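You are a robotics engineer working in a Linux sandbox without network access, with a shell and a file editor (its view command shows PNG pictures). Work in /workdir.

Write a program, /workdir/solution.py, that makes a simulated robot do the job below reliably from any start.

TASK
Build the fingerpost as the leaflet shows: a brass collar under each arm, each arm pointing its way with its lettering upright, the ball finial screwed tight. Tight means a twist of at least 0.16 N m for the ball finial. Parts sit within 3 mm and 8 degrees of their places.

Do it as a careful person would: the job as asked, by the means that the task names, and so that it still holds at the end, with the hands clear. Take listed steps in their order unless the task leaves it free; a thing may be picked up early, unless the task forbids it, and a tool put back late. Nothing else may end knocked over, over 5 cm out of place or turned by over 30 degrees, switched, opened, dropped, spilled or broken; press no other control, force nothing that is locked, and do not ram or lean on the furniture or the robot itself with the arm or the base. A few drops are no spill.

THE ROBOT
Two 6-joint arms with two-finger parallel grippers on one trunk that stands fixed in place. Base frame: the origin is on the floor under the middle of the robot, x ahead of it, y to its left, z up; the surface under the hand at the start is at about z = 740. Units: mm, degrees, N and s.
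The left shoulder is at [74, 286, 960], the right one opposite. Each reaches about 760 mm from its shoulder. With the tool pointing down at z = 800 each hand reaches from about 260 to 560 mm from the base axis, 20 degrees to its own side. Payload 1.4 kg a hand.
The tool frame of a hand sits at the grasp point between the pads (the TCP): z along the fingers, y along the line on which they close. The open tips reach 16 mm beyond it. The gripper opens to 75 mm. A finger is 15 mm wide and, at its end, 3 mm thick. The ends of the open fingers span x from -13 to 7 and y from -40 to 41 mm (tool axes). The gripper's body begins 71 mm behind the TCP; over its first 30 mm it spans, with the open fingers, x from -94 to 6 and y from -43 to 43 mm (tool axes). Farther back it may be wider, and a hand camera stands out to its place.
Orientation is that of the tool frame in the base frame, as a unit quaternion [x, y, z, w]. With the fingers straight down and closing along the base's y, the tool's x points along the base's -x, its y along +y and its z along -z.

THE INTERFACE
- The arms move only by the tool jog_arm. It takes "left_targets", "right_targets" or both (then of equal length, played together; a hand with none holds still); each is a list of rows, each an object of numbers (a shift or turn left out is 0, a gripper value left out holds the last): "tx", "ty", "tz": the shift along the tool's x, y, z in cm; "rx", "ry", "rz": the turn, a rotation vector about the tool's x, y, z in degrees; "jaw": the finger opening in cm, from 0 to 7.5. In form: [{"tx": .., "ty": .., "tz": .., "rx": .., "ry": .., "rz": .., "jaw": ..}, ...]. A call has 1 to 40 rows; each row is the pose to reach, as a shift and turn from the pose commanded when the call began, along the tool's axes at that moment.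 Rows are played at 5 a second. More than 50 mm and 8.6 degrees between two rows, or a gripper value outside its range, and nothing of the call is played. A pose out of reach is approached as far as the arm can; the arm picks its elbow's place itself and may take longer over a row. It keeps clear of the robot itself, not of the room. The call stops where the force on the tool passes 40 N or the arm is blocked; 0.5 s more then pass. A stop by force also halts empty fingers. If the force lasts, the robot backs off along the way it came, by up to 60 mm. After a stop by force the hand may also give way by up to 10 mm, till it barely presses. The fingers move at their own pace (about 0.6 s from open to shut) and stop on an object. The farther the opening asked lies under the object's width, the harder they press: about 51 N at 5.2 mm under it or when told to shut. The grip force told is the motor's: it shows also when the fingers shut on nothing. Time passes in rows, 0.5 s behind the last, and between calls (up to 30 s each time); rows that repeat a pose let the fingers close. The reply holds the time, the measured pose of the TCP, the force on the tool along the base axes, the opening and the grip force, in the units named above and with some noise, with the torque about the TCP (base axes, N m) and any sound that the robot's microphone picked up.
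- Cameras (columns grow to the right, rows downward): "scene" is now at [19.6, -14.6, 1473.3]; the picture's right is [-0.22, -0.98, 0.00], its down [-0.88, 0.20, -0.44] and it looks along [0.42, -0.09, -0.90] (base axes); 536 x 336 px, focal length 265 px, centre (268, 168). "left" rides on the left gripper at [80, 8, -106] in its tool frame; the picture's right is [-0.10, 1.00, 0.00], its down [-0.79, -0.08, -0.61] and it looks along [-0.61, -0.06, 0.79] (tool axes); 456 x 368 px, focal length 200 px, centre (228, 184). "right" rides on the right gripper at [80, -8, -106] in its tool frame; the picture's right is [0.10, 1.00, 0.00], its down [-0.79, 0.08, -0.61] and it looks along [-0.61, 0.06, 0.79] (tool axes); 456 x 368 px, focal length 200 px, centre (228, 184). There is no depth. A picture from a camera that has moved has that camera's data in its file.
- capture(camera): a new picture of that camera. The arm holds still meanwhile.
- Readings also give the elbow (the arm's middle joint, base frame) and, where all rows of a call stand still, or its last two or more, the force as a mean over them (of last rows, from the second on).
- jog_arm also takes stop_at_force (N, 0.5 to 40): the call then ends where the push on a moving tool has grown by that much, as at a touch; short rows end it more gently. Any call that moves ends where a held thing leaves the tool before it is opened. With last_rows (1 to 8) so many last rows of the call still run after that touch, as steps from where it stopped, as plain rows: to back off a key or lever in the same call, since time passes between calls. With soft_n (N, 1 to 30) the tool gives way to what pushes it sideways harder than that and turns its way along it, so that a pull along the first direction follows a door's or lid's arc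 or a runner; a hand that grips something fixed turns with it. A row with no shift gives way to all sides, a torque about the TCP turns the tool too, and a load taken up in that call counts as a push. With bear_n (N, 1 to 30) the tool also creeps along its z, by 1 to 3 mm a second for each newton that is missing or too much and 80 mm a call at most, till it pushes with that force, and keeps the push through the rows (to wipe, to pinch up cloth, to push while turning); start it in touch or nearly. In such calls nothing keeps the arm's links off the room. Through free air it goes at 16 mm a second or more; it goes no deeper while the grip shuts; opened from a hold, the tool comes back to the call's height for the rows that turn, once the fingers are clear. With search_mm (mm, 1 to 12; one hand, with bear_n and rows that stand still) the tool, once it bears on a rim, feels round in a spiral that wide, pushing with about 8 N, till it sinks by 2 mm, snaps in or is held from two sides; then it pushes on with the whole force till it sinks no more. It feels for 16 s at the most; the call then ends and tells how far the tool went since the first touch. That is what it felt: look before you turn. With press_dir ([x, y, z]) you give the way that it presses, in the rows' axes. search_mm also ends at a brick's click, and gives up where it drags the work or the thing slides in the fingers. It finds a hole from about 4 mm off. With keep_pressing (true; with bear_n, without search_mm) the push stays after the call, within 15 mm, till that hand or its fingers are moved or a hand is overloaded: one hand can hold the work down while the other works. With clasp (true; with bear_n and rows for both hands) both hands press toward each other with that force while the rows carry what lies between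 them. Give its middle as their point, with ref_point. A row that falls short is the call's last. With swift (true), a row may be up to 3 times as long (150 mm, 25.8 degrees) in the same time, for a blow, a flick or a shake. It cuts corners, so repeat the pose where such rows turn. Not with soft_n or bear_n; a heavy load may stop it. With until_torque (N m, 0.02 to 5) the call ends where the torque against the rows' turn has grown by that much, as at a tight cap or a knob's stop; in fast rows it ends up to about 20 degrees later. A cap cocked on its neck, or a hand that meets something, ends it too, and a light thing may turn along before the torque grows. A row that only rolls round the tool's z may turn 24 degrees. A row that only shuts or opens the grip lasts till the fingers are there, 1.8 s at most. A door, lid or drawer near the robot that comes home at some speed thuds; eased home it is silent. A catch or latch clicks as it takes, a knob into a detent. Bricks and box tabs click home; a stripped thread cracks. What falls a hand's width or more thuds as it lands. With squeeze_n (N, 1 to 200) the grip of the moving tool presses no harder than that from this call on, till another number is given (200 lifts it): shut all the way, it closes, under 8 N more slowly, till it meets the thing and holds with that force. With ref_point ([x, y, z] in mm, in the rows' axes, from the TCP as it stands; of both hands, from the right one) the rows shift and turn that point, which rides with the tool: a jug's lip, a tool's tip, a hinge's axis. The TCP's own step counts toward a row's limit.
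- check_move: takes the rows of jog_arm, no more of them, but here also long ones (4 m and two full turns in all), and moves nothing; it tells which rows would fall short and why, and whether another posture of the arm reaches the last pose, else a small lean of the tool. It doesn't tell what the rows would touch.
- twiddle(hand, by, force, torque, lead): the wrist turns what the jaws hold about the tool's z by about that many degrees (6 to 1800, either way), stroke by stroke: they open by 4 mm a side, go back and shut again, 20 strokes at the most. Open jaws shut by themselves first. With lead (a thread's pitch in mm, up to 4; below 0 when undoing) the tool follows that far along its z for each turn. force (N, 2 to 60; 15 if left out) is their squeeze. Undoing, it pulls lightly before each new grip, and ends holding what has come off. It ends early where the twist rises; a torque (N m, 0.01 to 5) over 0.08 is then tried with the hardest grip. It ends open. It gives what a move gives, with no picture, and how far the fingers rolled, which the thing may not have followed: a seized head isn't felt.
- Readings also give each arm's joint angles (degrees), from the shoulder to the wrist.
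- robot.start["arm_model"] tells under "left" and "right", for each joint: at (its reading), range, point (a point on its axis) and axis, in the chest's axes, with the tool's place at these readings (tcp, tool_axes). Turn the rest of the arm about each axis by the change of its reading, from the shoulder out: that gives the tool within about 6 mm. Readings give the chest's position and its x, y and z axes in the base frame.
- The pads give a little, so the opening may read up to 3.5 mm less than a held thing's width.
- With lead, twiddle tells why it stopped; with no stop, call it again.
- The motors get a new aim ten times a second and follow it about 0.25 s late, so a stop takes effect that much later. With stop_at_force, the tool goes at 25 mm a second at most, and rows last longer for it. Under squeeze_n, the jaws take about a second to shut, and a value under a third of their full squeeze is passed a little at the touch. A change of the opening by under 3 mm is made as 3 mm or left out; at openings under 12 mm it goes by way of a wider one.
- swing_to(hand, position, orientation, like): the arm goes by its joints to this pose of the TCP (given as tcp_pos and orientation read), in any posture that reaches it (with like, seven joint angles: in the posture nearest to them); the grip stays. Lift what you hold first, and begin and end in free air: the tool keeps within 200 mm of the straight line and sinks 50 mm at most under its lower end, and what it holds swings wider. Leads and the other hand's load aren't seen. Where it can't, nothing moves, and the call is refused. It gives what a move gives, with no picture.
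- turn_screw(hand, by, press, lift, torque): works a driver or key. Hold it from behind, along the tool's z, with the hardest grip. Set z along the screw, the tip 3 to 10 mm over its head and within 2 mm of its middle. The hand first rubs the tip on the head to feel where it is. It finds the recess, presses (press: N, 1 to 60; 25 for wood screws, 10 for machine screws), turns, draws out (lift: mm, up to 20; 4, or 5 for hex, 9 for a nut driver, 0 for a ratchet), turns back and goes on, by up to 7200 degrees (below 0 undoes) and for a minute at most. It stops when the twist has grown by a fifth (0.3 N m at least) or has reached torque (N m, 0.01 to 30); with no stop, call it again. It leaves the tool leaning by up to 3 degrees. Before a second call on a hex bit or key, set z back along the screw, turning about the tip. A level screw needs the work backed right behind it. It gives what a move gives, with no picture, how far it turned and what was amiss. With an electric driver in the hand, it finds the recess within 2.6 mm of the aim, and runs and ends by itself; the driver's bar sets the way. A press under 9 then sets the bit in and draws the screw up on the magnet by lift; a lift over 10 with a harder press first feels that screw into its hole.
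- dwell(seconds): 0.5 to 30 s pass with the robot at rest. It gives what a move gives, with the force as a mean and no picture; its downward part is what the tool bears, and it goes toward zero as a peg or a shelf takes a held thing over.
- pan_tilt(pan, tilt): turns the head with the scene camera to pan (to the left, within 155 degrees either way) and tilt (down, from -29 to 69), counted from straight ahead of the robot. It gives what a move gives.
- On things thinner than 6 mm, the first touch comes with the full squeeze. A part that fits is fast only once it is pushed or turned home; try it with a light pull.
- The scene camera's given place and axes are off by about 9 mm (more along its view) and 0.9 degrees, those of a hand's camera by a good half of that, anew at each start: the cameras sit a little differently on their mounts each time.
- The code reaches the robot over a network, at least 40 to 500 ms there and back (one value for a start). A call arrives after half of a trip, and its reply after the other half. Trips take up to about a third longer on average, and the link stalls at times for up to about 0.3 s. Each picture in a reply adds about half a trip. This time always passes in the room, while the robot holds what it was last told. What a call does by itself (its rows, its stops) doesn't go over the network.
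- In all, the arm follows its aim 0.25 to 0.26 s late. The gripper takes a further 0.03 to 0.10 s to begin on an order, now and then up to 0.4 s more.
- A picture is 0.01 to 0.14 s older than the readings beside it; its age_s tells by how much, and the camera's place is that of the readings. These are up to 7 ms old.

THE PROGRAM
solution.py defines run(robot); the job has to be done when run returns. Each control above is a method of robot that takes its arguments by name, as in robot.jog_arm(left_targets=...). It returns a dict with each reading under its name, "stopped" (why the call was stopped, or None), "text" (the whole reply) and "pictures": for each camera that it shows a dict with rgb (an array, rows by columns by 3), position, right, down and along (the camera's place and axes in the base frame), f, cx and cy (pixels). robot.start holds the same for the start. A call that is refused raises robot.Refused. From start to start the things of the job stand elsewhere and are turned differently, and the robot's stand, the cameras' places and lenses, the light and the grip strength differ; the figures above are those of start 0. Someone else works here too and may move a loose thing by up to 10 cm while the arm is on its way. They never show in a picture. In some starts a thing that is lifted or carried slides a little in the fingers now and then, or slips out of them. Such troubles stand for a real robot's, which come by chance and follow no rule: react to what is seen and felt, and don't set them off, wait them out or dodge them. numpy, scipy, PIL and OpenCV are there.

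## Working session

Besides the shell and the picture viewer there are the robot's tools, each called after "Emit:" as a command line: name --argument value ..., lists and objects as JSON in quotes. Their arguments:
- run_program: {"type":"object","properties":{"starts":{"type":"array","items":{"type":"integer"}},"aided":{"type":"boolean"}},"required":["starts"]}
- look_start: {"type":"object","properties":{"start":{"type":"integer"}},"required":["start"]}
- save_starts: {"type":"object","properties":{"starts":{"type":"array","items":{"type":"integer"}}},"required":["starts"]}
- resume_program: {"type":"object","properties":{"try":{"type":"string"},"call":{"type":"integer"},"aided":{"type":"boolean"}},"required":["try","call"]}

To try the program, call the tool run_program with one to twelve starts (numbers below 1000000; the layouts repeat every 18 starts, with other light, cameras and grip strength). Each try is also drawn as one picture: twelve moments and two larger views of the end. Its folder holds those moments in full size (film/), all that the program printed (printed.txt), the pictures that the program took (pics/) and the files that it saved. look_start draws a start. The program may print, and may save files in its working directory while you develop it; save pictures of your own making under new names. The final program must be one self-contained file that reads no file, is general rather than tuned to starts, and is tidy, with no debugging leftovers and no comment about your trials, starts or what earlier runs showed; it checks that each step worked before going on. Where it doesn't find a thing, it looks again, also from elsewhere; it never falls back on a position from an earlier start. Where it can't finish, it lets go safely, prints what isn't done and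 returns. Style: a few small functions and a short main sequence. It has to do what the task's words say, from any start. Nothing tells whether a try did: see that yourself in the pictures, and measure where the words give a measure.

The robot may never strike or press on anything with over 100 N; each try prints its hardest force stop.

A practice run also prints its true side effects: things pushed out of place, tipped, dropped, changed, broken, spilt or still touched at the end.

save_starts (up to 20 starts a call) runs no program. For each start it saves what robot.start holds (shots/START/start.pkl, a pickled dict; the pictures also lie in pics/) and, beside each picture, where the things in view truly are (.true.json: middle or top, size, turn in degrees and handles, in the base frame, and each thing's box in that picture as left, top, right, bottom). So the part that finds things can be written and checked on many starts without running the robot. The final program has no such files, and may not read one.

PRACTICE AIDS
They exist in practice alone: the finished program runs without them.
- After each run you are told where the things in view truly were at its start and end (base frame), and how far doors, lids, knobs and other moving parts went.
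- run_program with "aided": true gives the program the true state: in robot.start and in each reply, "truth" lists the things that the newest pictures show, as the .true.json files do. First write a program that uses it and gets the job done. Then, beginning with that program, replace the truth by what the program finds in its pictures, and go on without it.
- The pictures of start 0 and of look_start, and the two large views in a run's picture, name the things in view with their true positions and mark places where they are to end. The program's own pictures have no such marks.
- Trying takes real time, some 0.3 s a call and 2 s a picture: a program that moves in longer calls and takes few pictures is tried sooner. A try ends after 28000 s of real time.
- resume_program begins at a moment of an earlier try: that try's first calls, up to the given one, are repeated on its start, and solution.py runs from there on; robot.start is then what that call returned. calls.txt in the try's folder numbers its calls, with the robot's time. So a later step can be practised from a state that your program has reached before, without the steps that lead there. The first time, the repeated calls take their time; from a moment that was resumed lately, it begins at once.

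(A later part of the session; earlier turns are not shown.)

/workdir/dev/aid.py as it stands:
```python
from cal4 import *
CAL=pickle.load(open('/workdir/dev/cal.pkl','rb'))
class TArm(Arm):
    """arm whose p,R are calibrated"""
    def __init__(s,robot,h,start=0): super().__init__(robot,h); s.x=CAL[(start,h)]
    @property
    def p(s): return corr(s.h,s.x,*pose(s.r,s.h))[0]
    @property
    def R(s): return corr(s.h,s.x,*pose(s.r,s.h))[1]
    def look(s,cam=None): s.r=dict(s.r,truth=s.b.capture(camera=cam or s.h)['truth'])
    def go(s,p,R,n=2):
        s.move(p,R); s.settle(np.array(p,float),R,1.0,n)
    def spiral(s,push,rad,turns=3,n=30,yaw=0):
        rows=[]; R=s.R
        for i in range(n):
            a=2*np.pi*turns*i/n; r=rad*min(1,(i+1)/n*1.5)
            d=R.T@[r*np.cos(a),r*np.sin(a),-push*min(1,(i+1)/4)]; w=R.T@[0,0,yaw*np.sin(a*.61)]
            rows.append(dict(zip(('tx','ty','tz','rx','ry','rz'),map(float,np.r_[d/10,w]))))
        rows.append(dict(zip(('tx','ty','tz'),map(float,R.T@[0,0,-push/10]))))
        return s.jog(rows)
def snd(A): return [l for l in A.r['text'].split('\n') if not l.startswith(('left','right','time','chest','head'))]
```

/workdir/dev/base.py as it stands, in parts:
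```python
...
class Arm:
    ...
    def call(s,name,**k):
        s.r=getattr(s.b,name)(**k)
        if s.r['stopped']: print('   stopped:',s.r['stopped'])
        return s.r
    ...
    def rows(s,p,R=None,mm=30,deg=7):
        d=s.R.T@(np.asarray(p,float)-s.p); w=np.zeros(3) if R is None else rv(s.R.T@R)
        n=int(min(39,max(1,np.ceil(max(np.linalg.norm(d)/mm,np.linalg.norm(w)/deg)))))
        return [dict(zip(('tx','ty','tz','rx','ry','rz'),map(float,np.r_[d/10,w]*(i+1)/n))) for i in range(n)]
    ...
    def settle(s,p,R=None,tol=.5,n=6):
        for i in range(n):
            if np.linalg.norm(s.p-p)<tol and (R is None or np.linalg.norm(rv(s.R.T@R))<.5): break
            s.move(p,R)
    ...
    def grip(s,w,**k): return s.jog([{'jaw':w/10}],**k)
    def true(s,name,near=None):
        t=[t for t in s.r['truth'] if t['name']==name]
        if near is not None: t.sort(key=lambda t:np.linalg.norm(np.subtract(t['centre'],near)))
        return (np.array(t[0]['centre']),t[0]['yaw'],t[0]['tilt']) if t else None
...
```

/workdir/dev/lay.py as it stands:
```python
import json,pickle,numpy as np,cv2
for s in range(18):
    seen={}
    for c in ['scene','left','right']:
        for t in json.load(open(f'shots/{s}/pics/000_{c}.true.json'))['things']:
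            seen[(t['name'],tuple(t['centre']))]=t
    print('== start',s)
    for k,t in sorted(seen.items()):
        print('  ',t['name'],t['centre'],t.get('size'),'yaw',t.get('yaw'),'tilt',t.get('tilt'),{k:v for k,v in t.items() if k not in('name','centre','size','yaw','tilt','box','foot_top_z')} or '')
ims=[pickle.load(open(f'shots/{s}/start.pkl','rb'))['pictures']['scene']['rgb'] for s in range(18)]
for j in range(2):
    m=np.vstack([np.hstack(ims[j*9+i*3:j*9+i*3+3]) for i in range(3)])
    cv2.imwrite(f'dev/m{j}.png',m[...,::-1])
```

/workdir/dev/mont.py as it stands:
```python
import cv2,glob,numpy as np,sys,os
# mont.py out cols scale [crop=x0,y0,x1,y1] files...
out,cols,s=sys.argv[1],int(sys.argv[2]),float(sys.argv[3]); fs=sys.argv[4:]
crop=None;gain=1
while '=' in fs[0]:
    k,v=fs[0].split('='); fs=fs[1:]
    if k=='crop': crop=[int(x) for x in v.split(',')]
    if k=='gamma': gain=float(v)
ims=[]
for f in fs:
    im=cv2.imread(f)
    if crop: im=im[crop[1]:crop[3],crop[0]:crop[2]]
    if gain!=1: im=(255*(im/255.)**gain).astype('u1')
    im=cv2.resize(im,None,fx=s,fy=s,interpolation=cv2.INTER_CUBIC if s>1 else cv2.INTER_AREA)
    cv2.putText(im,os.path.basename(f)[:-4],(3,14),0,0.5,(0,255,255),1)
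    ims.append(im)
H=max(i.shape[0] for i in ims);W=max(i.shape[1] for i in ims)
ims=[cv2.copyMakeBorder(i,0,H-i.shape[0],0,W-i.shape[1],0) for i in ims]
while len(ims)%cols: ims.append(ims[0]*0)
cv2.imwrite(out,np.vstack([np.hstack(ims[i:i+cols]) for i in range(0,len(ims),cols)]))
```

Emit:
resume_program --try "runs/012_start0" --call 354 --aided true

```text
start 0: the program ran to its end; ended at 499 s after 107 calls; force stops 0; side effects: fp finial is still touched; picture: runs/013_start0/film.png
truly, at the start (base frame, mm): iron signpost foot middle [417.0, -120.0, 762.0], turned 105.0 degrees; square post middle [388.0, -340.0, 758.0], turned 90.0 degrees; brass collar middle [491.0, -276.0, 746.0], turned 131.0 degrees; blue sign arm middle [436.0, 268.0, 757.0], turned -94.0 degrees; brass collar middle [298.0, -470.0, 750.0], turned 90.0 degrees; yellow sign arm middle [263.0, 279.0, 757.0], turned -94.0 degrees; brass collar middle [388.0, -410.0, 750.0], turned 90.0 degrees; green sign arm middle [646.0, 355.0, 753.0], turned 60.0 degrees; brass collar middle [388.0, -470.0, 750.0], turned 90.0 degrees; red sign arm middle [321.0, 275.0, 757.0], turned -94.0 degrees; brass collar middle [495.0, -374.0, 750.0], turned -175.0 degrees; white sign arm middle [379.0, 271.0, 757.0], turned -94.0 degrees; ball finial middle [514.0, -483.0, 759.0], turned 48.0 degrees; collar tray middle [388.0, -405.0, 746.0], turned -90.0 degrees; sign arm tray middle [379.0, 270.0, 746.0], turned -94.0 degrees; fingerpost leaflet middle [701.0, -101.0, 873.0], turned -98.0 degrees
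truly, at the end (base frame, mm): iron signpost foot middle [369.0, -1.0, 762.0], turned 152.0 degrees; square post middle [367.0, 0.0, 869.0], turned 151.0 degrees; brass collar middle [491.0, -276.0, 746.0], turned 131.0 degrees; blue sign arm middle [317.0, 29.0, 807.0], turned 150.0 degrees; brass collar middle [298.0, -470.0, 750.0], turned 90.0 degrees; yellow sign arm middle [263.0, 279.0, 757.0], turned -94.0 degrees; brass collar middle [369.0, -1.0, 790.0], turned 140.0 degrees; green sign arm middle [646.0, 355.0, 753.0], turned 60.0 degrees; brass collar middle [388.0, -470.0, 750.0], turned 90.0 degrees; red sign arm middle [321.0, 275.0, 757.0], turned -94.0 degrees; brass collar middle [495.0, -374.0, 750.0], turned -175.0 degrees; white sign arm middle [379.0, 271.0, 757.0], turned -94.0 degrees; ball finial middle [364.0, 0.0, 999.0], turned -2.0 degrees; sign arm tray middle [379.0, 270.0, 746.0], turned -94.0 degrees; fingerpost leaflet middle [701.0, -101.0, 873.0], turned -98.0 degrees
y([369.,  -1., 762.]), 152.0, 0) []
turn [ 361.1    1.8 1006.5] [3.6 2.7 0.5] [0.2, 0.07, 0.11] 31.0 10.1 (array([ 365.,   -1., 1000.]), -155.0, 1) (array([367.,  -1., 869.]), 150.0, 1) (array([369.,  -1., 762.]), 152.0, 0) []
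open [ 359.2   -1.3 1005.8] [ 0.7 -0.8  0.5] [0.09, 0.0, 0.06] 44.0 0.0 (array([370.,   0., 999.]), -155.0, 0) (array([370.,   0., 869.]), 150.0, 0) (array([369.,  -1., 762.]), 152.0, 0) []
shut [ 370.4   -3.4 1004.7] [-2.4 -1.4  0. ] [-0.01, -0.03, -0.02] 30.8 13.0 (array([367.,   0., 999.]), -155.0, 1) (array([368.,   0., 869.]), 150.0, 1) (array([369.,  -1., 762.]), 152.0, 0) []
turn [ 368.3   -2.7 1005.4] [ 0.2 -2.   0.6] [0.1, 0.04, 0.1] 30.8 13.6 (array([368.,   0., 999.]), 171.0, 0) (array([369.,   0., 869.]), 148.0, 0) (array([369.,  -1., 762.]), 152.0, 0) []
turn [ 364.3   -1.6 1005.6] [1.4 0.4 0. ] [0.13, 0.02, 0.1] 30.8 13.3 (array([367.,  -2., 999.]), 136.0, 1) (array([368.,  -1., 869.]), 149.0, 1) (array([369.,  -1., 762.]), 152.0, 0) []
turn [ 364.     1.5 1005.5] [4.4 4.1 2.5] [0.09, 0.04, 0.13] 30.8 13.3 (array([367.,  -2., 999.]), 101.0, 1) (array([369.,  -1., 869.]), 149.0, 1) (array([369.,  -1., 762.]), 152.0, 0) []
open [ 362.5   -2.5 1003.7] [0.2 0.8 0.5] [-0.01, 0.02, 0.01] 43.8 0.3 (array([369.,   0., 999.]), 101.0, 0) (array([369.,   0., 869.]), 149.0, 0) (array([369.,  -1., 762.]), 152.0, 0) []
shut [ 369.6   -3.8 1004.7] [5.2 4.2 3.7] [-0.02, 0.04, -0.06] 30.8 14.1 (array([365.,   0., 999.]), 103.0, 1) (array([368.,   0., 869.]), 150.0, 1) (array([369.,  -1., 762.]), 152.0, 0) []
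turn [ 366.7   -3.6 1005.3] [3.5 1.2 2.1] [0.06, 0.1, 0.13] 30.8 13.6 (array([367.,  -1., 999.]), 68.0, 1) (array([368.,  -1., 869.]), 149.0, 1) (array([369.,  -1., 762.]), 152.0, 0) []
turn [ 362.4   -2.7 1005.6] [-1.2 -1.7  0.1] [0.11, 0.03, 0.13] 30.8 13.8 (array([364.,  -3., 999.]), 34.0, 1) (array([367.,  -1., 869.]), 150.0, 1) (array([369.,  -1., 762.]), 152.0, 0) []
turn [ 361.1    1.1 1005. ] [-2.6 -5.4  0.2] [0.18, 0.05, 0.08] 30.8 14.1 (array([364.,  -2., 999.]), -2.0, 1) (array([367.,  -1., 869.]), 150.0, 1) (array([369.,  -1., 762.]), 152.0, 0) []
open [ 359.2   -2.5 1004.9] [-1.3 -2.4 -0.9] [0.14, 0.0, 0.03] 43.8 0.1 (array([369.,  -1., 999.]), -2.0, 0) (array([369.,  -1., 869.]), 150.0, 0) (array([369.,  -1., 762.]), 152.0, 0) []
shut [ 367.4   -5.3 1005.8] [ 0.6  0.5 -0.2] [-0.01, 0.07, -0.01] 30.8 13.5 (array([364.,   0., 999.]), -2.0, 1) (array([367.,   0., 869.]), 151.0, 1) (array([369.,  -1., 762.]), 152.0, 0) []
```

```bash
cd /workdir; sed 's/array//g' runs/013_start0/printed.txt | cut -c1-170
```

```text
start [ 371.4   -1.5 1007.7] [1.5 0.7 5.5] [-0.14, 0.17, 0.0] 30.0 51.0 (([ 368.,   -1., 1002.]), 151.0, 0) (([369.,  -1., 869.]), 152.0, 0) (([369.,  -1., 762.]), 152.0,
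turn [ 371.1   -0.5 1008.1] [1.2 1.  4.9] [-0.06, 0.23, 0.11] 30.0 51.2 (([ 370.,   -1., 1002.]), 122.0, 0) (([370.,  -1., 869.]), 150.0, 0) (([369.,  -1., 762.]), 152.0,
turn [ 371.6   -0.4 1008.1] [-2.9 -3.5  0.8] [0.07, 0.09, 0.12] 30.0 51.0 (([ 370.,   -2., 1002.]), 92.0, 0) (([370.,  -1., 869.]), 148.0, 0) (([369.,  -1., 762.]), 152.0
turn [ 370.7   -0.9 1007.5] [-6.3 -8.5 -2.1] [0.19, 0.07, 0.12] 30.0 51.0 (([ 371.,   -4., 1002.]), 62.0, 1) (([370.,  -2., 869.]), 149.0, 1) (([369.,  -1., 762.]), 152.0
open [368.7  -5.6 999.2] [2.  3.9 2.4] [0.01, 0.02, 0.01] 44.0 0.0 (([ 370.,   -1., 1002.]), 62.0, 0) (([369.,  -1., 869.]), 149.0, 0) (([369.,  -1., 762.]), 152.0, 0) []
shut [ 372.4   -5.3 1007.7] [2.  1.9 1.8] [0.0, -0.02, 0.0] 31.0 10.4 (([ 368.,   -1., 1002.]), 62.0, 0) (([369.,  -1., 869.]), 150.0, 0) (([369.,  -1., 762.]), 152.0, 0)
turn [ 368.6   -4.2 1008.4] [3.9 2.7 3.8] [-0.02, 0.13, 0.08] 31.0 10.2 (([ 368.,   -2., 1002.]), 28.0, 1) (([369.,  -1., 869.]), 149.0, 1) (([369.,  -1., 762.]), 152.0, 
turn [ 365.1   -3.6 1008.4] [-1.8 -3.1  0.4] [0.14, 0.02, 0.14] 31.0 9.8 (([ 367.,   -4., 1002.]), -7.0, 1) (([368.,  -2., 869.]), 150.0, 1) (([369.,  -1., 762.]), 152.0,
turn [ 363.8   -1.4 1008.2] [-3.7 -3.  -0.5] [0.12, 0.06, 0.11] 31.0 10.4 (([ 366.,   -4., 1002.]), -43.0, 1) (([368.,  -2., 869.]), 150.0, 1) (([369.,  -1., 762.]), 152.
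open [ 361.8   -4.3 1007.6] [-1.3 -2.3 -1.8] [0.08, 0.02, 0.02] 44.0 0.1 (([ 369.,   -2., 1002.]), -42.0, 0) (([369.,  -1., 869.]), 150.0, 0) (([369.,  -1., 762.]), 152.0
shut [ 369.4   -5.1 1008.8] [4.9 2.  2.9] [-0.08, 0.07, 0.03] 31.0 10.0 (([ 366.,   -1., 1002.]), -42.0, 1) (([368.,  -1., 869.]), 150.0, 1) (([369.,  -1., 762.]), 152.0,
turn [ 367.2   -3.2 1009.1] [3.9 2.6 3.7] [0.02, 0.1, 0.12] 31.0 9.9 (([ 368.,   -1., 1002.]), -77.0, 0) (([369.,  -1., 869.]), 148.0, 0) (([369.,  -1., 762.]), 152.0, 0)
turn [ 364.9   -2.2 1009. ] [-2.  -3.1  0.3] [0.11, 0.0, 0.15] 31.0 10.2 (([ 367.,   -2., 1002.]), -112.0, 1) (([368.,  -1., 869.]), 149.0, 1) (([369.,  -1., 762.]), 152.
turn [ 363.3   -0.3 1009. ] [1.5 0.5 0.5] [0.13, -0.01, 0.12] 31.0 10.5 (([ 367.,   -3., 1002.]), -147.0, 1) (([368.,  -2., 869.]), 149.0, 1) (([369.,  -1., 762.]), 152.0
open [ 362.    -2.5 1008.7] [2.6 2.9 2.8] [0.1, 0.02, 0.02] 44.0 0.0 (([ 369.,    0., 1001.]), -147.0, 0) (([369.,   0., 869.]), 150.0, 0) (([369.,  -1., 762.]), 152.0, 0
shut [ 368.5   -3.4 1005.7] [ 0.5  0.8 -1. ] [0.0, -0.02, -0.01] 31.0 9.4 (([ 365.,   -1., 1002.]), -146.0, 1) (([368.,   0., 869.]), 150.0, 1) (([369.,  -1., 762.]), 152
turn [ 366.1   -3.1 1006.8] [1.8 0.1 0.4] [0.04, 0.09, 0.12] 31.0 9.8 (([ 366.,   -1., 1001.]), 180.0, 1) (([368.,  -1., 869.]), 149.0, 1) (([369.,  -1., 762.]), 152.0, 0
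turn [ 361.6   -2.5 1006.8] [-0.6 -1.5  0.9] [0.14, 0.01, 0.12] 31.0 9.4 (([ 364.,   -3., 1001.]), 145.0, 1) (([367.,  -1., 869.]), 150.0, 1) (([369.,  -1., 762.]), 152.0
turn [ 361.2    0.7 1006.5] [-2.3 -3.8  0.4] [0.14, 0.03, 0.13] 31.0 9.5 (([ 364.,   -3., 1001.]), 110.0, 1) (([367.,  -1., 869.]), 150.0, 1) (([369.,  -1., 762.]), 152.0
open [ 359.    -2.3 1006.4] [-1.1 -1.8 -2.7] [0.07, 0.04, 0.04] 44.0 0.1 (([ 369.,   -2., 1001.]), 110.0, 0) (([369.,  -1., 869.]), 150.0, 0) (([369.,  -1., 762.]), 152.0
shut [ 369.4   -5.  1007.4] [6.4 4.8 3.7] [-0.07, -0.01, -0.05] 30.8 13.9 (([ 365.,   -1., 1001.]), 110.0, 1) (([368.,   0., 869.]), 150.0, 1) (([369.,  -1., 762.]), 152.
turn [ 366.2   -3.  1007.6] [-0.5 -2.2 -0.6] [0.07, 0.13, 0.12] 30.8 13.6 (([ 366.,   -1., 1001.]), 75.0, 1) (([368.,  -1., 869.]), 149.0, 1) (([369.,  -1., 762.]), 152.0
turn [ 361.5   -2.6 1007.5] [-0.7 -1.4  0.4] [0.09, 0.1, 0.16] 30.8 13.0 (([ 364.,   -3., 1001.]), 41.0, 1) (([367.,  -1., 869.]), 150.0, 1) (([369.,  -1., 762.]), 152.0,
turn [ 362.2    2.7 1007.5] [-3.5 -5.9  0.5] [0.15, 0.0, 0.12] 30.8 13.4 (([ 366.,   -1., 1001.]), 5.0, 1) (([368.,  -1., 869.]), 149.0, 1) (([369.,  -1., 762.]), 152.0, 
open [ 361.5    0.5 1007.4] [ 0.4 -0.8  0.7] [0.11, 0.0, 0.02] 43.8 0.0 (([ 369.,   -1., 1001.]), 5.0, 0) (([370.,  -1., 869.]), 150.0, 0) (([369.,  -1., 762.]), 152.0, 0
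shut [ 370.5   -4.5 1008. ] [0.2 0.  0.2] [0.03, -0.02, 0.0] 31.0 13.8 (([ 366.,    0., 1001.]), 5.0, 1) (([368.,   0., 869.]), 150.0, 1) (([369.,  -1., 762.]), 152.0, 0)
turn [ 367.4   -3.3 1008.9] [7.9 4.9 3.5] [0.05, 0.12, 0.1] 30.8 14.3 (([ 367.,   -1., 1001.]), -29.0, 1) (([368.,  -1., 869.]), 149.0, 1) (([369.,  -1., 762.]), 152.0, 0
turn [ 364.    -1.3 1008.9] [-1.2 -3.9  0. ] [0.17, 0.05, 0.13] 30.8 13.7 (([ 366.,   -1., 1001.]), -64.0, 1) (([368.,  -1., 869.]), 149.0, 1) (([369.,  -1., 762.]), 152.
turn [ 363.7    1.3 1008.6] [-2.7 -3.2  0.1] [0.17, 0.02, 0.15] 30.8 13.7 (([ 367.,   -2., 1001.]), -99.0, 1) (([368.,  -1., 869.]), 149.0, 1) (([369.,  -1., 762.]), 152.
open [ 361.3   -3.  1007. ] [-1.6 -0.5 -0.4] [0.12, 0.05, -0.03] 43.8 0.1 (([ 369.,   -1., 1001.]), -99.0, 0) (([369.,  -1., 869.]), 149.0, 0) (([369.,  -1., 762.]), 152.
shut [ 369.3   -4.3 1004.1] [0.9 0.1 0.2] [0.04, 0.03, 0.06] 31.0 10.2 (([ 366.,    0., 1001.]), -99.0, 1) (([368.,   0., 869.]), 150.0, 1) (([369.,  -1., 762.]), 152.0, 
turn [ 366.6   -5.3 1004.7] [-1.7 -1.7  0.3] [-0.02, -0.02, 0.12] 31.0 10.0 (([ 366.,   -1., 1001.]), -133.0, 1) (([368.,  -1., 869.]), 149.0, 1) (([369.,  -1., 762.]), 1
turn [ 359.7   -3.4 1005. ] [-2.3 -2.4  0.3] [0.1, 0.03, 0.12] 31.0 10.1 (([ 363.,   -3., 1001.]), -168.0, 2) (([367.,  -2., 869.]), 151.0, 2) (([369.,  -1., 762.]), 152.
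turn [ 359.3    3.  1005. ] [4.4 4.3 2.5] [0.08, 0.09, 0.13] 31.0 9.5 (([ 363.,   -1., 1000.]), 157.0, 1) (([367.,  -1., 869.]), 151.0, 1) (([369.,  -1., 762.]), 152.0, 0
open [ 357.4    0.6 1004.2] [-1.  -3.3 -1.6] [0.07, 0.05, 0.03] 44.0 0.0 (([ 369.,    0., 1000.]), 157.0, 0) (([370.,   0., 869.]), 151.0, 0) (([369.,  -1., 762.]), 152.0
shut [ 369.    -2.2 1006.3] [-2.1 -2.4  0.4] [0.04, -0.04, 0.03] 30.8 13.8 (([ 366.,    1., 1000.]), 157.0, 1) (([368.,   0., 869.]), 151.0, 1) (([369.,  -1., 762.]), 152
turn [ 368.2   -1.3 1006.9] [3.8 1.2 2. ] [0.03, 0.04, 0.1] 30.8 13.8 (([ 368.,    1., 1000.]), 123.0, 1) (([369.,   0., 869.]), 149.0, 1) (([369.,  -1., 762.]), 152.0, 0
turn [ 364.1   -0.7 1006.8] [ 0.6 -2.6  0. ] [0.11, 0.02, 0.13] 30.8 14.0 (([ 367.,   -1., 1000.]), 88.0, 1) (([368.,  -1., 869.]), 149.0, 1) (([369.,  -1., 762.]), 152.0
turn [ 363.6    2.7 1006.5] [-3.8 -4.8 -0.1] [0.12, 0.04, 0.09] 30.8 14.0 (([ 367.,   -1., 1000.]), 53.0, 1) (([368.,  -1., 869.]), 149.0, 1) (([369.,  -1., 762.]), 152.0
open [ 362.3    0.6 1006.4] [-0.6 -1.4 -0.9] [0.04, -0.02, -0.01] 43.8 0.0 (([ 369.,    0., 1000.]), 53.0, 0) (([369.,   0., 869.]), 149.0, 0) (([369.,  -1., 762.]), 152.
shut [ 370.1   -3.3 1005.1] [-5.5 -3.6  0.4] [0.01, -0.06, 0.03] 31.0 11.0 (([ 367.,    0., 1000.]), 53.0, 1) (([368.,   0., 869.]), 150.0, 1) (([369.,  -1., 762.]), 152.
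turn [ 367.5   -3.2 1006.1] [5.9 3.7 4.3] [0.01, 0.1, 0.1] 31.0 11.3 (([ 367.,   -1., 1000.]), 19.0, 1) (([368.,  -1., 869.]), 148.0, 0) (([369.,  -1., 762.]), 152.0, 0) 
turn [ 364.8   -2.  1006. ] [ 0.1 -1.1  0. ] [0.13, -0.03, 0.12] 31.0 11.1 (([ 367.,   -2., 1000.]), -16.0, 1) (([368.,  -1., 869.]), 149.0, 1) (([369.,  -1., 762.]), 152
turn [ 363.3    1.3 1005.4] [-3.2 -4.  -0.5] [0.13, 0.05, 0.14] 31.0 10.7 (([ 367.,   -2., 1000.]), -51.0, 1) (([368.,  -1., 869.]), 149.0, 1) (([369.,  -1., 762.]), 152.
open [ 362.    -3.4 1004.7] [0.4 0.5 1. ] [0.07, 0.01, -0.03] 44.0 0.0 (([ 369.,   -1., 1000.]), -51.0, 0) (([369.,  -1., 869.]), 149.0, 0) (([369.,  -1., 762.]), 152.0, 
shut [ 369.    -3.6 1005.5] [1.  0.9 0.2] [-0.05, 0.05, 0.03] 31.0 10.3 (([ 365.,    1., 1000.]), -50.0, 1) (([368.,   0., 869.]), 150.0, 1) (([369.,  -1., 762.]), 152.0,
turn [ 365.8   -3.6 1006. ] [ 0.  -1.4 -0.4] [0.0, 0.07, 0.1] 31.0 10.3 (([ 366.,   -1., 1000.]), -85.0, 1) (([368.,  -1., 869.]), 149.0, 1) (([369.,  -1., 762.]), 152.0,
turn [ 362.3   -2.4 1006.4] [-3.9 -5.1  0.4] [0.15, 0.0, 0.13] 31.0 9.9 (([ 365.,   -1., 1000.]), -119.0, 1) (([367.,  -1., 869.]), 150.0, 1) (([369.,  -1., 762.]), 152.0
turn [ 361.1    1.8 1006.5] [3.6 2.7 0.5] [0.2, 0.07, 0.11] 31.0 10.1 (([ 365.,   -1., 1000.]), -155.0, 1) (([367.,  -1., 869.]), 150.0, 1) (([369.,  -1., 762.]), 152.0, 
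open [ 359.2   -1.3 1005.8] [ 0.7 -0.8  0.5] [0.09, 0.0, 0.06] 44.0 0.0 (([370.,   0., 999.]), -155.0, 0) (([370.,   0., 869.]), 150.0, 0) (([369.,  -1., 762.]), 152.0, 0
shut [ 370.4   -3.4 1004.7] [-2.4 -1.4  0. ] [-0.01, -0.03, -0.02] 30.8 13.0 (([367.,   0., 999.]), -155.0, 1) (([368.,   0., 869.]), 150.0, 1) (([369.,  -1., 762.]), 152
turn [ 368.3   -2.7 1005.4] [ 0.2 -2.   0.6] [0.1, 0.04, 0.1] 30.8 13.6 (([368.,   0., 999.]), 171.0, 0) (([369.,   0., 869.]), 148.0, 0) (([369.,  -1., 762.]), 152.0, 0)
turn [ 364.3   -1.6 1005.6] [1.4 0.4 0. ] [0.13, 0.02, 0.1] 30.8 13.3 (([367.,  -2., 999.]), 136.0, 1) (([368.,  -1., 869.]), 149.0, 1) (([369.,  -1., 762.]), 152.0, 0) [
turn [ 364.     1.5 1005.5] [4.4 4.1 2.5] [0.09, 0.04, 0.13] 30.8 13.3 (([367.,  -2., 999.]), 101.0, 1) (([369.,  -1., 869.]), 149.0, 1) (([369.,  -1., 762.]), 152.0, 0) 
open [ 362.5   -2.5 1003.7] [0.2 0.8 0.5] [-0.01, 0.02, 0.01] 43.8 0.3 (([369.,   0., 999.]), 101.0, 0) (([369.,   0., 869.]), 149.0, 0) (([369.,  -1., 762.]), 152.0, 0) 
shut [ 369.6   -3.8 1004.7] [5.2 4.2 3.7] [-0.02, 0.04, -0.06] 30.8 14.1 (([365.,   0., 999.]), 103.0, 1) (([368.,   0., 869.]), 150.0, 1) (([369.,  -1., 762.]), 152.0, 0
turn [ 366.7   -3.6 1005.3] [3.5 1.2 2.1] [0.06, 0.1, 0.13] 30.8 13.6 (([367.,  -1., 999.]), 68.0, 1) (([368.,  -1., 869.]), 149.0, 1) (([369.,  -1., 762.]), 152.0, 0) []
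turn [ 362.4   -2.7 1005.6] [-1.2 -1.7  0.1] [0.11, 0.03, 0.13] 30.8 13.8 (([364.,  -3., 999.]), 34.0, 1) (([367.,  -1., 869.]), 150.0, 1) (([369.,  -1., 762.]), 152.0, 0
turn [ 361.1    1.1 1005. ] [-2.6 -5.4  0.2] [0.18, 0.05, 0.08] 30.8 14.1 (([364.,  -2., 999.]), -2.0, 1) (([367.,  -1., 869.]), 150.0, 1) (([369.,  -1., 762.]), 152.0, 0
open [ 359.2   -2.5 1004.9] [-1.3 -2.4 -0.9] [0.14, 0.0, 0.03] 43.8 0.1 (([369.,  -1., 999.]), -2.0, 0) (([369.,  -1., 869.]), 150.0, 0) (([369.,  -1., 762.]), 152.0, 0) 
shut [ 367.4   -5.3 1005.8] [ 0.6  0.5 -0.2] [-0.01, 0.07, -0.01] 30.8 13.5 (([364.,   0., 999.]), -2.0, 1) (([367.,   0., 869.]), 151.0, 1) (([369.,  -1., 762.]), 152.0,
```

```bash
cd /workdir; tail -1 runs/013_start0/calls.txt; cat > solution.py <<'E'
import sys; sys.path.insert(0,'/workdir/dev')
from aid import *
def turn(A,c,ang,dz=0,**k):
    p,R=A.p,A.R; n=int(np.ceil(abs(ang)/8)); rows=[]
    for i in range(1,n+1):
        Q=Rz(ang*i/n); d=R.T@(c+Q@(p-c)-p+[0,0,dz*min(1,i/2)]); w=rv(R.T@Q@R)
        rows.append(dict(zip(('tx','ty','tz','rx','ry','rz'),map(float,np.r_[d/10,w]))))
    return A.jog(rows,**k)
def run(robot):
    A=TArm(robot,'right'); N='square post'; B='ball finial'; F='iron signpost foot'
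    A.call('dwell',seconds=.5); A.look()
    def rep(t): print(t,'Mz',round(A.r['right_moment'][2],2),'az %.0f'%np.degrees(np.arctan2(A.R[1,2],A.R[0,2])),A.w,A.r['right_finger_force'],'fin',A.true(B)[0][2],A.true(B)[1],'post',A.true(N)[1],'foot',A.true(F)[1],snd(A))
    for s in range(18):
        c=A.true(B)[0]+[0,0,5]; y0=A.true(B)[1]
        turn(A,c,-105,dz=-2); rep('turn'); d=(y0-A.true(B)[1])%360
        A.grip(44)
        az=95; R=Rz(az)@Ry(-30)@DOWN; o=R@[-3,0,3]; c=A.true(B)[0]+[0,0,5]
        turn(A,c,105); A.settle(c-o,R,1,3); A.grip(0,squeeze_n=15)
        if d<90: break
    A.look()
    for k in range(5):
        turn(A,c,-15); rep('step')
    A.look()
E
```

```text
461 499.4 s jog_arm
```

Emit:
resume_program --try "runs/013_start0" --call 461 --aided true

```text
start 0: the program ran to its end; ended at 607 s after 67 calls; force stops 0; side effects: fp finial is still touched; picture: runs/014_start0/film.png
truly, at the start (base frame, mm): iron signpost foot middle [417.0, -120.0, 762.0], turned 105.0 degrees; square post middle [388.0, -340.0, 758.0], turned 90.0 degrees; brass collar middle [491.0, -276.0, 746.0], turned 131.0 degrees; blue sign arm middle [436.0, 268.0, 757.0], turned -94.0 degrees; brass collar middle [298.0, -470.0, 750.0], turned 90.0 degrees; yellow sign arm middle [263.0, 279.0, 757.0], turned -94.0 degrees; brass collar middle [388.0, -410.0, 750.0], turned 90.0 degrees; green sign arm middle [646.0, 355.0, 753.0], turned 60.0 degrees; brass collar middle [388.0, -470.0, 750.0], turned 90.0 degrees; red sign arm middle [321.0, 275.0, 757.0], turned -94.0 degrees; brass collar middle [495.0, -374.0, 750.0], turned -175.0 degrees; white sign arm middle [379.0, 271.0, 757.0], turned -94.0 degrees; ball finial middle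 [514.0, -483.0, 759.0], turned 48.0 degrees; collar tray middle [388.0, -405.0, 746.0], turned -90.0 degrees; sign arm tray middle [379.0, 270.0, 746.0], turned -94.0 degrees; fingerpost leaflet middle [701.0, -101.0, 873.0], turned -98.0 degrees
truly, at the end (base frame, mm): iron signpost foot middle [369.0, -1.0, 762.0], turned 152.0 degrees; square post middle [369.0, -1.0, 869.0], turned 147.0 degrees; brass collar middle [491.0, -276.0, 746.0], turned 131.0 degrees; blue sign arm middle [318.0, 28.0, 809.0], turned 150.0 degrees; yellow sign arm middle [263.0, 279.0, 757.0], turned -94.0 degrees; brass collar middle [369.0, -1.0, 790.0], turned 139.0 degrees; green sign arm middle [646.0, 355.0, 753.0], turned 60.0 degrees; brass collar middle [388.0, -470.0, 750.0], turned 90.0 degrees; red sign arm middle [321.0, 275.0, 757.0], turned -94.0 degrees; brass collar middle [495.0, -374.0, 750.0], turned -175.0 degrees; white sign arm middle [379.0, 271.0, 757.0], turned -94.0 degrees; ball finial middle [368.0, -2.0, 996.0], turned 157.0 degrees; sign arm tray middle [379.0, 270.0, 746.0], turned -94.0 degrees; fingerpost leaflet middle [701.0, -101.0, 873.0], turned -98.0 degrees
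turn Mz 0.12 az -7 30.8 14.2 fin 999.0 -106.0 post 150.0 foot 152.0 []
turn Mz 0.15 az -9 31.0 10.4 fin 998.0 149.0 post 152.0 foot 152.0 []
turn Mz 0.11 az -8 31.0 10.7 fin 998.0 45.0 post 151.0 foot 152.0 []
turn Mz 0.12 az -8 31.0 9.6 fin 998.0 -59.0 post 152.0 foot 152.0 []
turn Mz 0.11 az -10 30.8 13.5 fin 997.0 -164.0 post 152.0 foot 152.0 []
turn Mz 0.15 az -9 31.0 10.8 fin 997.0 92.0 post 151.0 foot 152.0 []
turn Mz 0.14 az -8 31.0 10.8 fin 997.0 -12.0 post 151.0 foot 152.0 []
turn Mz 0.12 az -10 30.8 9.3 fin 997.0 -116.0 post 152.0 foot 152.0 []
turn Mz 0.19 az -9 30.8 9.8 fin 996.0 160.0 post 148.0 foot 152.0 []
step Mz 0.28 az 81 30.8 10.5 fin 996.0 159.0 post 147.0 foot 152.0 []
step Mz 0.25 az 66 30.8 10.5 fin 996.0 158.0 post 147.0 foot 152.0 []
step Mz 0.27 az 51 31.0 10.8 fin 996.0 158.0 post 147.0 foot 152.0 []
step Mz 0.25 az 37 31.0 10.9 fin 996.0 157.0 post 147.0 foot 152.0 []
step Mz 0.29 az 22 31.0 11.9 fin 996.0 157.0 post 147.0 foot 152.0 []
```

```bash
cd /workdir; tail -1 runs/014_start0/calls.txt; cat > solution.py <<'E'
import sys; sys.path.insert(0,'/workdir/dev')
from aid import *
def turn(A,c,ang,dz=0,**k):
    p,R=A.p,A.R; n=int(np.ceil(abs(ang)/5)); rows=[]
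    for i in range(1,n+1):
        Q=Rz(ang*i/n); d=R.T@(c+Q@(p-c)-p+[0,0,dz*min(1,i/2)]); w=rv(R.T@Q@R)
        rows.append(dict(zip(('tx','ty','tz','rx','ry','rz'),map(float,np.r_[d/10,w]))))
    return A.jog(rows,**k)
def run(robot):
    A=TArm(robot,'right'); N='square post'; B='ball finial'; F='iron signpost foot'
    A.call('dwell',seconds=.5); A.look()
    def rep(t): print(t,'Mz',round(A.r['right_moment'][2],2),'az %.0f'%np.degrees(np.arctan2(A.R[1,2],A.R[0,2])),A.w,A.r['right_finger_force'],'fin',A.true(B)[0][2],A.true(B)[1],'post',A.true(N)[1],'foot',A.true(F)[1],snd(A))
    for sq in (20,25,30,40,200):
        A.grip(44); R=Rz(75)@Ry(-30)@DOWN; o=R@[-3,0,3]; c=A.true(B)[0]+[0,0,5]
        A.go(c-o,R,3); rep('open'); A.grip(0,squeeze_n=sq)
        for k in range(3): turn(A,c,-15); rep('sq %d'%sq)
    A.grip(44); A.look()
E
```

```text
528 607.1 s capture
```

Emit:
resume_program --try "runs/014_start0" --call 528 --aided true

```text
start 0: the program ran to its end; ended at 658 s after 47 calls; force stops 0; side effects: fp finial is still touched; picture: runs/015_start0/film.png
truly, at the start (base frame, mm): iron signpost foot middle [417.0, -120.0, 762.0], turned 105.0 degrees; square post middle [388.0, -340.0, 758.0], turned 90.0 degrees; brass collar middle [491.0, -276.0, 746.0], turned 131.0 degrees; blue sign arm middle [436.0, 268.0, 757.0], turned -94.0 degrees; brass collar middle [298.0, -470.0, 750.0], turned 90.0 degrees; yellow sign arm middle [263.0, 279.0, 757.0], turned -94.0 degrees; brass collar middle [388.0, -410.0, 750.0], turned 90.0 degrees; green sign arm middle [646.0, 355.0, 753.0], turned 60.0 degrees; brass collar middle [388.0, -470.0, 750.0], turned 90.0 degrees; red sign arm middle [321.0, 275.0, 757.0], turned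 -94.0 degrees; brass collar middle [495.0, -374.0, 750.0], turned -175.0 degrees; white sign arm middle [379.0, 271.0, 757.0], turned -94.0 degrees; ball finial middle [514.0, -483.0, 759.0], turned 48.0 degrees; collar tray middle [388.0, -405.0, 746.0], turned -90.0 degrees; sign arm tray middle [379.0, 270.0, 746.0], turned -94.0 degrees; fingerpost leaflet middle [701.0, -101.0, 873.0], turned -98.0 degrees
truly, at the end (base frame, mm): iron signpost foot middle [351.0, 0.0, 762.0], turned 108.0 degrees; square post middle [351.0, 0.0, 869.0], turned 105.0 degrees; brass collar middle [491.0, -276.0, 746.0], turned 131.0 degrees; blue sign arm middle [337.0, 58.0, 808.0], turned 104.0 degrees; brass collar middle [298.0, -470.0, 750.0], turned 90.0 degrees; yellow sign arm middle [263.0, 279.0, 757.0], turned -94.0 degrees; brass collar middle [351.0, 1.0, 790.0], turned 96.0 degrees; green sign arm middle [646.0, 355.0, 753.0], turned 60.0 degrees; brass collar middle [388.0, -470.0, 750.0], turned 90.0 degrees; red sign arm middle [321.0, 275.0, 757.0], turned -94.0 degrees; brass collar middle [495.0, -374.0, 750.0], turned -175.0 degrees; white sign arm middle [379.0, 271.0, 757.0], turned -94.0 degrees; ball finial middle [352.0, 0.0, 996.0], turned 104.0 degrees; sign arm tray middle [379.0, 270.0, 746.0], turned -94.0 degrees; fingerpost leaflet middle [701.0, -101.0, 873.0], turned -98.0 degrees
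open Mz 0.01 az 75 44.0 0.0 fin 996.0 158.0 post 149.0 foot 152.0 []
sq 20 Mz 0.37 az 62 30.8 18.9 fin 996.0 146.0 post 147.0 foot 152.0 []
sq 20 Mz 0.4 az 47 30.5 18.7 fin 996.0 146.0 post 147.0 foot 152.0 []
sq 20 Mz 0.41 az 32 30.5 18.9 fin 996.0 146.0 post 147.0 foot 152.0 []
open Mz -0.08 az 75 44.5 0.1 fin 996.0 148.0 post 148.0 foot 152.0 []
sq 25 Mz 0.43 az 61 30.8 21.7 fin 996.0 145.0 post 146.0 foot 152.0 []
sq 25 Mz 0.43 az 47 30.8 21.7 fin 996.0 146.0 post 146.0 foot 152.0 []
sq 25 Mz 0.43 az 33 30.5 21.4 fin 996.0 146.0 post 146.0 foot 152.0 []
open Mz 0.0 az 75 43.5 0.0 fin 996.0 147.0 post 148.0 foot 152.0 []
sq 30 Mz 0.56 az 62 30.5 29.6 fin 996.0 145.0 post 145.0 foot 152.0 []
sq 30 Mz 0.56 az 47 30.2 28.7 fin 996.0 145.0 post 145.0 foot 152.0 []
sq 30 Mz 0.68 az 31 30.2 28.1 fin 996.0 141.0 post 142.0 foot 148.0 []
open Mz 0.0 az 76 44.2 0.0 fin 996.0 144.0 post 144.0 foot 148.0 []
sq 40 Mz 0.63 az 62 30.2 35.7 fin 996.0 141.0 post 142.0 foot 148.0 []
sq 40 Mz 0.72 az 47 30.2 34.7 fin 996.0 138.0 post 138.0 foot 145.0 []
sq 40 Mz 0.76 az 32 30.2 35.4 fin 996.0 133.0 post 134.0 foot 141.0 []
open Mz -0.01 az 75 44.2 0.1 fin 996.0 136.0 post 137.0 foot 141.0 []
sq 200 Mz 0.56 az 65 30.2 51.1 fin 996.0 127.0 post 127.0 foot 134.0 []
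sq 200 Mz 0.65 az 52 30.2 50.2 fin 996.0 114.0 post 114.0 foot 120.0 []
sq 200 Mz 0.7 az 38 30.2 51.2 fin 996.0 101.0 post 102.0 foot 108.0 []
```

```bash
cd /workdir; python dev/mont.py /tmp/m.png 3 1 shots/{1,2,3,4,5,6,7,8,9,10,11,12}/pics/000_scene.png; python dev/lay.py | head -80
```

```text
== start 0
   ball finial [514.0, -483.0, 759.0] [32.0, 32.0, 42.0] yaw 48.0 tilt 80 
   blue sign arm [436.0, 268.0, 757.0] [142.0, 24.0, 26.0] yaw -94.0 tilt 0 
   brass collar [298.0, -470.0, 750.0] [26.0, 26.0, 12.0] yaw 90.0 tilt 0 
   brass collar [388.0, -470.0, 750.0] [26.0, 26.0, 12.0] yaw 90.0 tilt 0 
   brass collar [388.0, -410.0, 750.0] [26.0, 26.0, 12.0] yaw 90.0 tilt 0 
   brass collar [491.0, -276.0, 746.0] [26.0, 26.0, 12.0] yaw 131.0 tilt 0 
   brass collar [495.0, -374.0, 750.0] [26.0, 26.0, 12.0] yaw -175.0 tilt 0 
   collar tray [388.0, -405.0, 746.0] [230.0, 320.0, 13.0] yaw -90.0 tilt 0 
   fingerpost leaflet [701.0, -101.0, 873.0] [420.0, 193.0, 265.0] yaw -98.0 tilt 0 
   green sign arm [646.0, 355.0, 753.0] [142.0, 24.0, 26.0] yaw 60.0 tilt 0 
   iron signpost foot [417.0, -120.0, 762.0] [120.0, 120.0, 44.0] yaw 105.0 tilt 0 
   red sign arm [321.0, 275.0, 757.0] [142.0, 24.0, 26.0] yaw -94.0 tilt 0 
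   sign arm tray [379.0, 270.0, 746.0] [230.0, 320.0, 13.0] yaw -94.0 tilt 0 
   square post [388.0, -340.0, 758.0] [12.0, 12.0, 230.0] yaw 90.0 tilt 90 
   white sign arm [379.0, 271.0, 757.0] [142.0, 24.0, 26.0] yaw -94.0 tilt 0 
   yellow sign arm [263.0, 279.0, 757.0] [142.0, 24.0, 26.0] yaw -94.0 tilt 0 
== start 1
   ball finial [660.0, -219.0, 755.0] [32.0, 32.0, 42.0] yaw -79.0 tilt 82 
   blue sign arm [440.0, 374.0, 757.0] [142.0, 24.0, 26.0] yaw -94.0 tilt 0 
   brass collar [286.0, -299.0, 750.0] [26.0, 26.0, 12.0] yaw 2.0 tilt 0 
   brass collar [298.0, -370.0, 750.0] [26.0, 26.0, 12.0] yaw 90.0 tilt 0 
   brass collar [341.0, -296.0, 750.0] [26.0, 26.0, 12.0] yaw -21.0 tilt 0 
   brass collar [388.0, -370.0, 750.0] [26.0, 26.0, 12.0] yaw 90.0 tilt 0 
   brass collar [388.0, -310.0, 750.0] [26.0, 26.0, 12.0] yaw 90.0 tilt 0 
   collar tray [388.0, -305.0, 746.0] [230.0, 320.0, 13.0] yaw -90.0 tilt 0 
   fingerpost leaflet [698.0, 143.0, 873.0] [420.0, 193.0, 265.0] yaw -87.0 tilt 0 
   green sign arm [503.0, 343.0, 757.0] [142.0, 24.0, 26.0] yaw 95.0 tilt 0 
   iron signpost foot [416.0, 42.0, 762.0] [120.0, 120.0, 44.0] yaw -14.0 tilt 0 
   red sign arm [325.0, 382.0, 757.0] [142.0, 24.0, 26.0] yaw -94.0 tilt 0 
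   sign arm tray [382.0, 377.0, 746.0] [230.0, 320.0, 13.0] yaw -94.0 tilt 0 
   square post [388.0, -240.0, 758.0] [12.0, 12.0, 230.0] yaw 90.0 tilt 90 
   white sign arm [383.0, 378.0, 757.0] [142.0, 24.0, 26.0] yaw -94.0 tilt 0 
   yellow sign arm [267.0, 386.0, 757.0] [142.0, 24.0, 26.0] yaw -94.0 tilt 0 
== start 2
   ball finial [521.0, -472.0, 759.0] [32.0, 32.0, 42.0] yaw -109.0 tilt 82 
   blue sign arm [446.0, 266.0, 757.0] [142.0, 24.0, 26.0] yaw -90.0 tilt 0 
   brass collar [297.0, -469.0, 750.0] [26.0, 26.0, 12.0] yaw 90.0 tilt 0 
   brass collar [386.0, -408.0, 750.0] [26.0, 26.0, 12.0] yaw 90.0 tilt 0 
   brass collar [387.0, -468.0, 750.0] [26.0, 26.0, 12.0] yaw 90.0 tilt 0 
   brass collar [402.0, -232.0, 746.0] [26.0, 26.0, 12.0] yaw 48.0 tilt 0 
   brass collar [483.0, -226.0, 746.0] [26.0, 26.0, 12.0] yaw 138.0 tilt 0 
   collar tray [386.0, -403.0, 746.0] [230.0, 320.0, 13.0] yaw -90.0 tilt 0 
   fingerpost leaflet [721.0, -193.0, 873.0] [420.0, 193.0, 265.0] yaw -88.0 tilt 0 
   green sign arm [623.0, 299.0, 753.0] [142.0, 24.0, 26.0] yaw -64.0 tilt 0 
   iron signpost foot [470.0, -65.0, 762.0] [120.0, 120.0, 44.0] yaw 48.0 tilt 0 
   red sign arm [330.0, 266.0, 757.0] [142.0, 24.0, 26.0] yaw -90.0 tilt 0 
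   sign arm tray [388.0, 265.0, 746.0] [230.0, 320.0, 13.0] yaw -90.0 tilt 0 
   square post [386.0, -338.0, 758.0] [12.0, 12.0, 230.0] yaw 90.0 tilt 90 
   white sign arm [388.0, 266.0, 757.0] [142.0, 24.0, 26.0] yaw -90.0 tilt 0 
   yellow sign arm [272.0, 266.0, 757.0] [142.0, 24.0, 26.0] yaw -90.0 tilt 0 
== start 3
   ball finial [627.0, -440.0, 759.0] [32.0, 32.0, 42.0] yaw 85.0 tilt 82 
   blue sign arm [537.0, 346.0, 757.0] [142.0, 24.0, 26.0] yaw -89.0 tilt 0 
   brass collar [398.0, -420.0, 750.0] [26.0, 26.0, 12.0] yaw 90.0 tilt 0 
   brass collar [403.0, -134.0, 746.0] [26.0, 26.0, 12.0] yaw 63.0 tilt 0 
   brass collar [488.0, -420.0, 750.0] [26.0, 26.0, 12.0] yaw 90.0 tilt 0 
   brass collar [488.0, -360.0, 750.0] [26.0, 26.0, 12.0] yaw 90.0 tilt 0 
   brass collar [631.0, -177.0, 746.0] [26.0, 26.0, 12.0] yaw 46.0 tilt 0 
   collar tray [488.0, -355.0, 746.0] [230.0, 320.0, 13.0] yaw -90.0 tilt 0 
   iron signpost foot [513.0, -17.0, 762.0] [120.0, 120.0, 44.0] yaw 157.0 tilt 0 
   red sign arm [421.0, 344.0, 757.0] [142.0, 24.0, 26.0] yaw -89.0 tilt 0 
   sign arm tray [479.0, 344.0, 746.0] [230.0, 320.0, 13.0] yaw -89.0 tilt 0 
   square post [488.0, -290.0, 758.0] [12.0, 12.0, 230.0] yaw 90.0 tilt 90 
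   white sign arm [479.0, 345.0, 757.0] [142.0, 24.0, 26.0] yaw -89.0 tilt 0 
   yellow sign arm [363.0, 343.0, 757.0] [142.0, 24.0, 26.0] yaw -89.0 tilt 0 
== start 4
   ball finial [571.0, -445.0, 759.0] [32.0, 32.0, 42.0] yaw -1.0 tilt 82 
   blue sign arm [500.0, 346.0, 757.0] [142.0, 24.0, 26.0] yaw -87.0 tilt 0 
   brass collar [348.0, -420.0, 750.0] [26.0, 26.0, 12.0] yaw 90.0 tilt 0 
   brass collar [438.0, -420.0, 750.0] [26.0, 26.0, 12.0] yaw 90.0 tilt 0 
   brass collar [438.0, -360.0, 750.0] [26.0, 26.0, 12.0] yaw 90.0 tilt 0 
   brass collar [438.0, -193.0, 746.0] [26.0, 26.0, 12.0] yaw -146.0 tilt 0 
   brass collar [507.0, -142.0, 746.0] [26.0, 26.0, 12.0] yaw -21.0 tilt 0 
   collar tray [438.0, -355.0, 746.0] [230.0, 320.0, 13.0] yaw -90.0 tilt 0 
   green sign arm [625.0, 165.0, 753.0] [142.0, 24.0, 26.0] yaw -108.0 tilt 0 
   iron signpost foot [441.0, 95.0, 762.0] [120.0, 120.0, 44.0] yaw 28.0 tilt 0 
   orange t-shirt [597.0, -640.0, 775.0] None yaw None tilt None {'corners': [[488.0, -572.0, 744.0], [569.0, -740.0, 746.0], [699.0, -703.0, 747.0], [635.0, -555.0, 750.0]], 'top_z': 867.0, 'own_corners': [[516.0, -635.0, 742.0], [592.0, -617.0, 741.0], [613.0, -738.0, 741.0], [536.0, -567.0, 743.0]], 'lies_open': 0.17, 'neck': [689.0, -693.0, 742.0]}
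   red sign arm [384.0, 341.0, 757.0] [142.0, 24.0, 26.0] yaw -87.0 tilt 0 
   sign arm tray [442.0, 342.0, 746.0] [230.0, 320.0, 13.0] yaw -87.0 tilt 0 Traceback (most recent call last):
  File "/workdir/dev/lay.py", line 9, in <module>
    print('  ',t['name'],t['centre'],t.get('size'),'yaw',t.get('yaw'),'tilt',t.get('tilt'),{k:v for k,v in t.items() if k not in('name','centre','size','yaw','tilt','box','foot_top_z')} or '')
    ~~~~~^^^^^^^^^^^^^^^^^^^^^^^^^^^^^^^^^^^^^^^^^^^^^^^^^^^^^^^^^^^^^^^^^^^^^^^^^^^^^^^^^^^^^^^^^^^^^^^^^^^^^^^^^^^^^^^^^^^^^^^^^^^^^^^^^^^^^^^^^^^^^^^^^^^^^^^^^^^^^^^^^^^^^^^^^^^^^^^^^^^^^^^
BrokenPipeError: [Errno 32] Broken pipe
```

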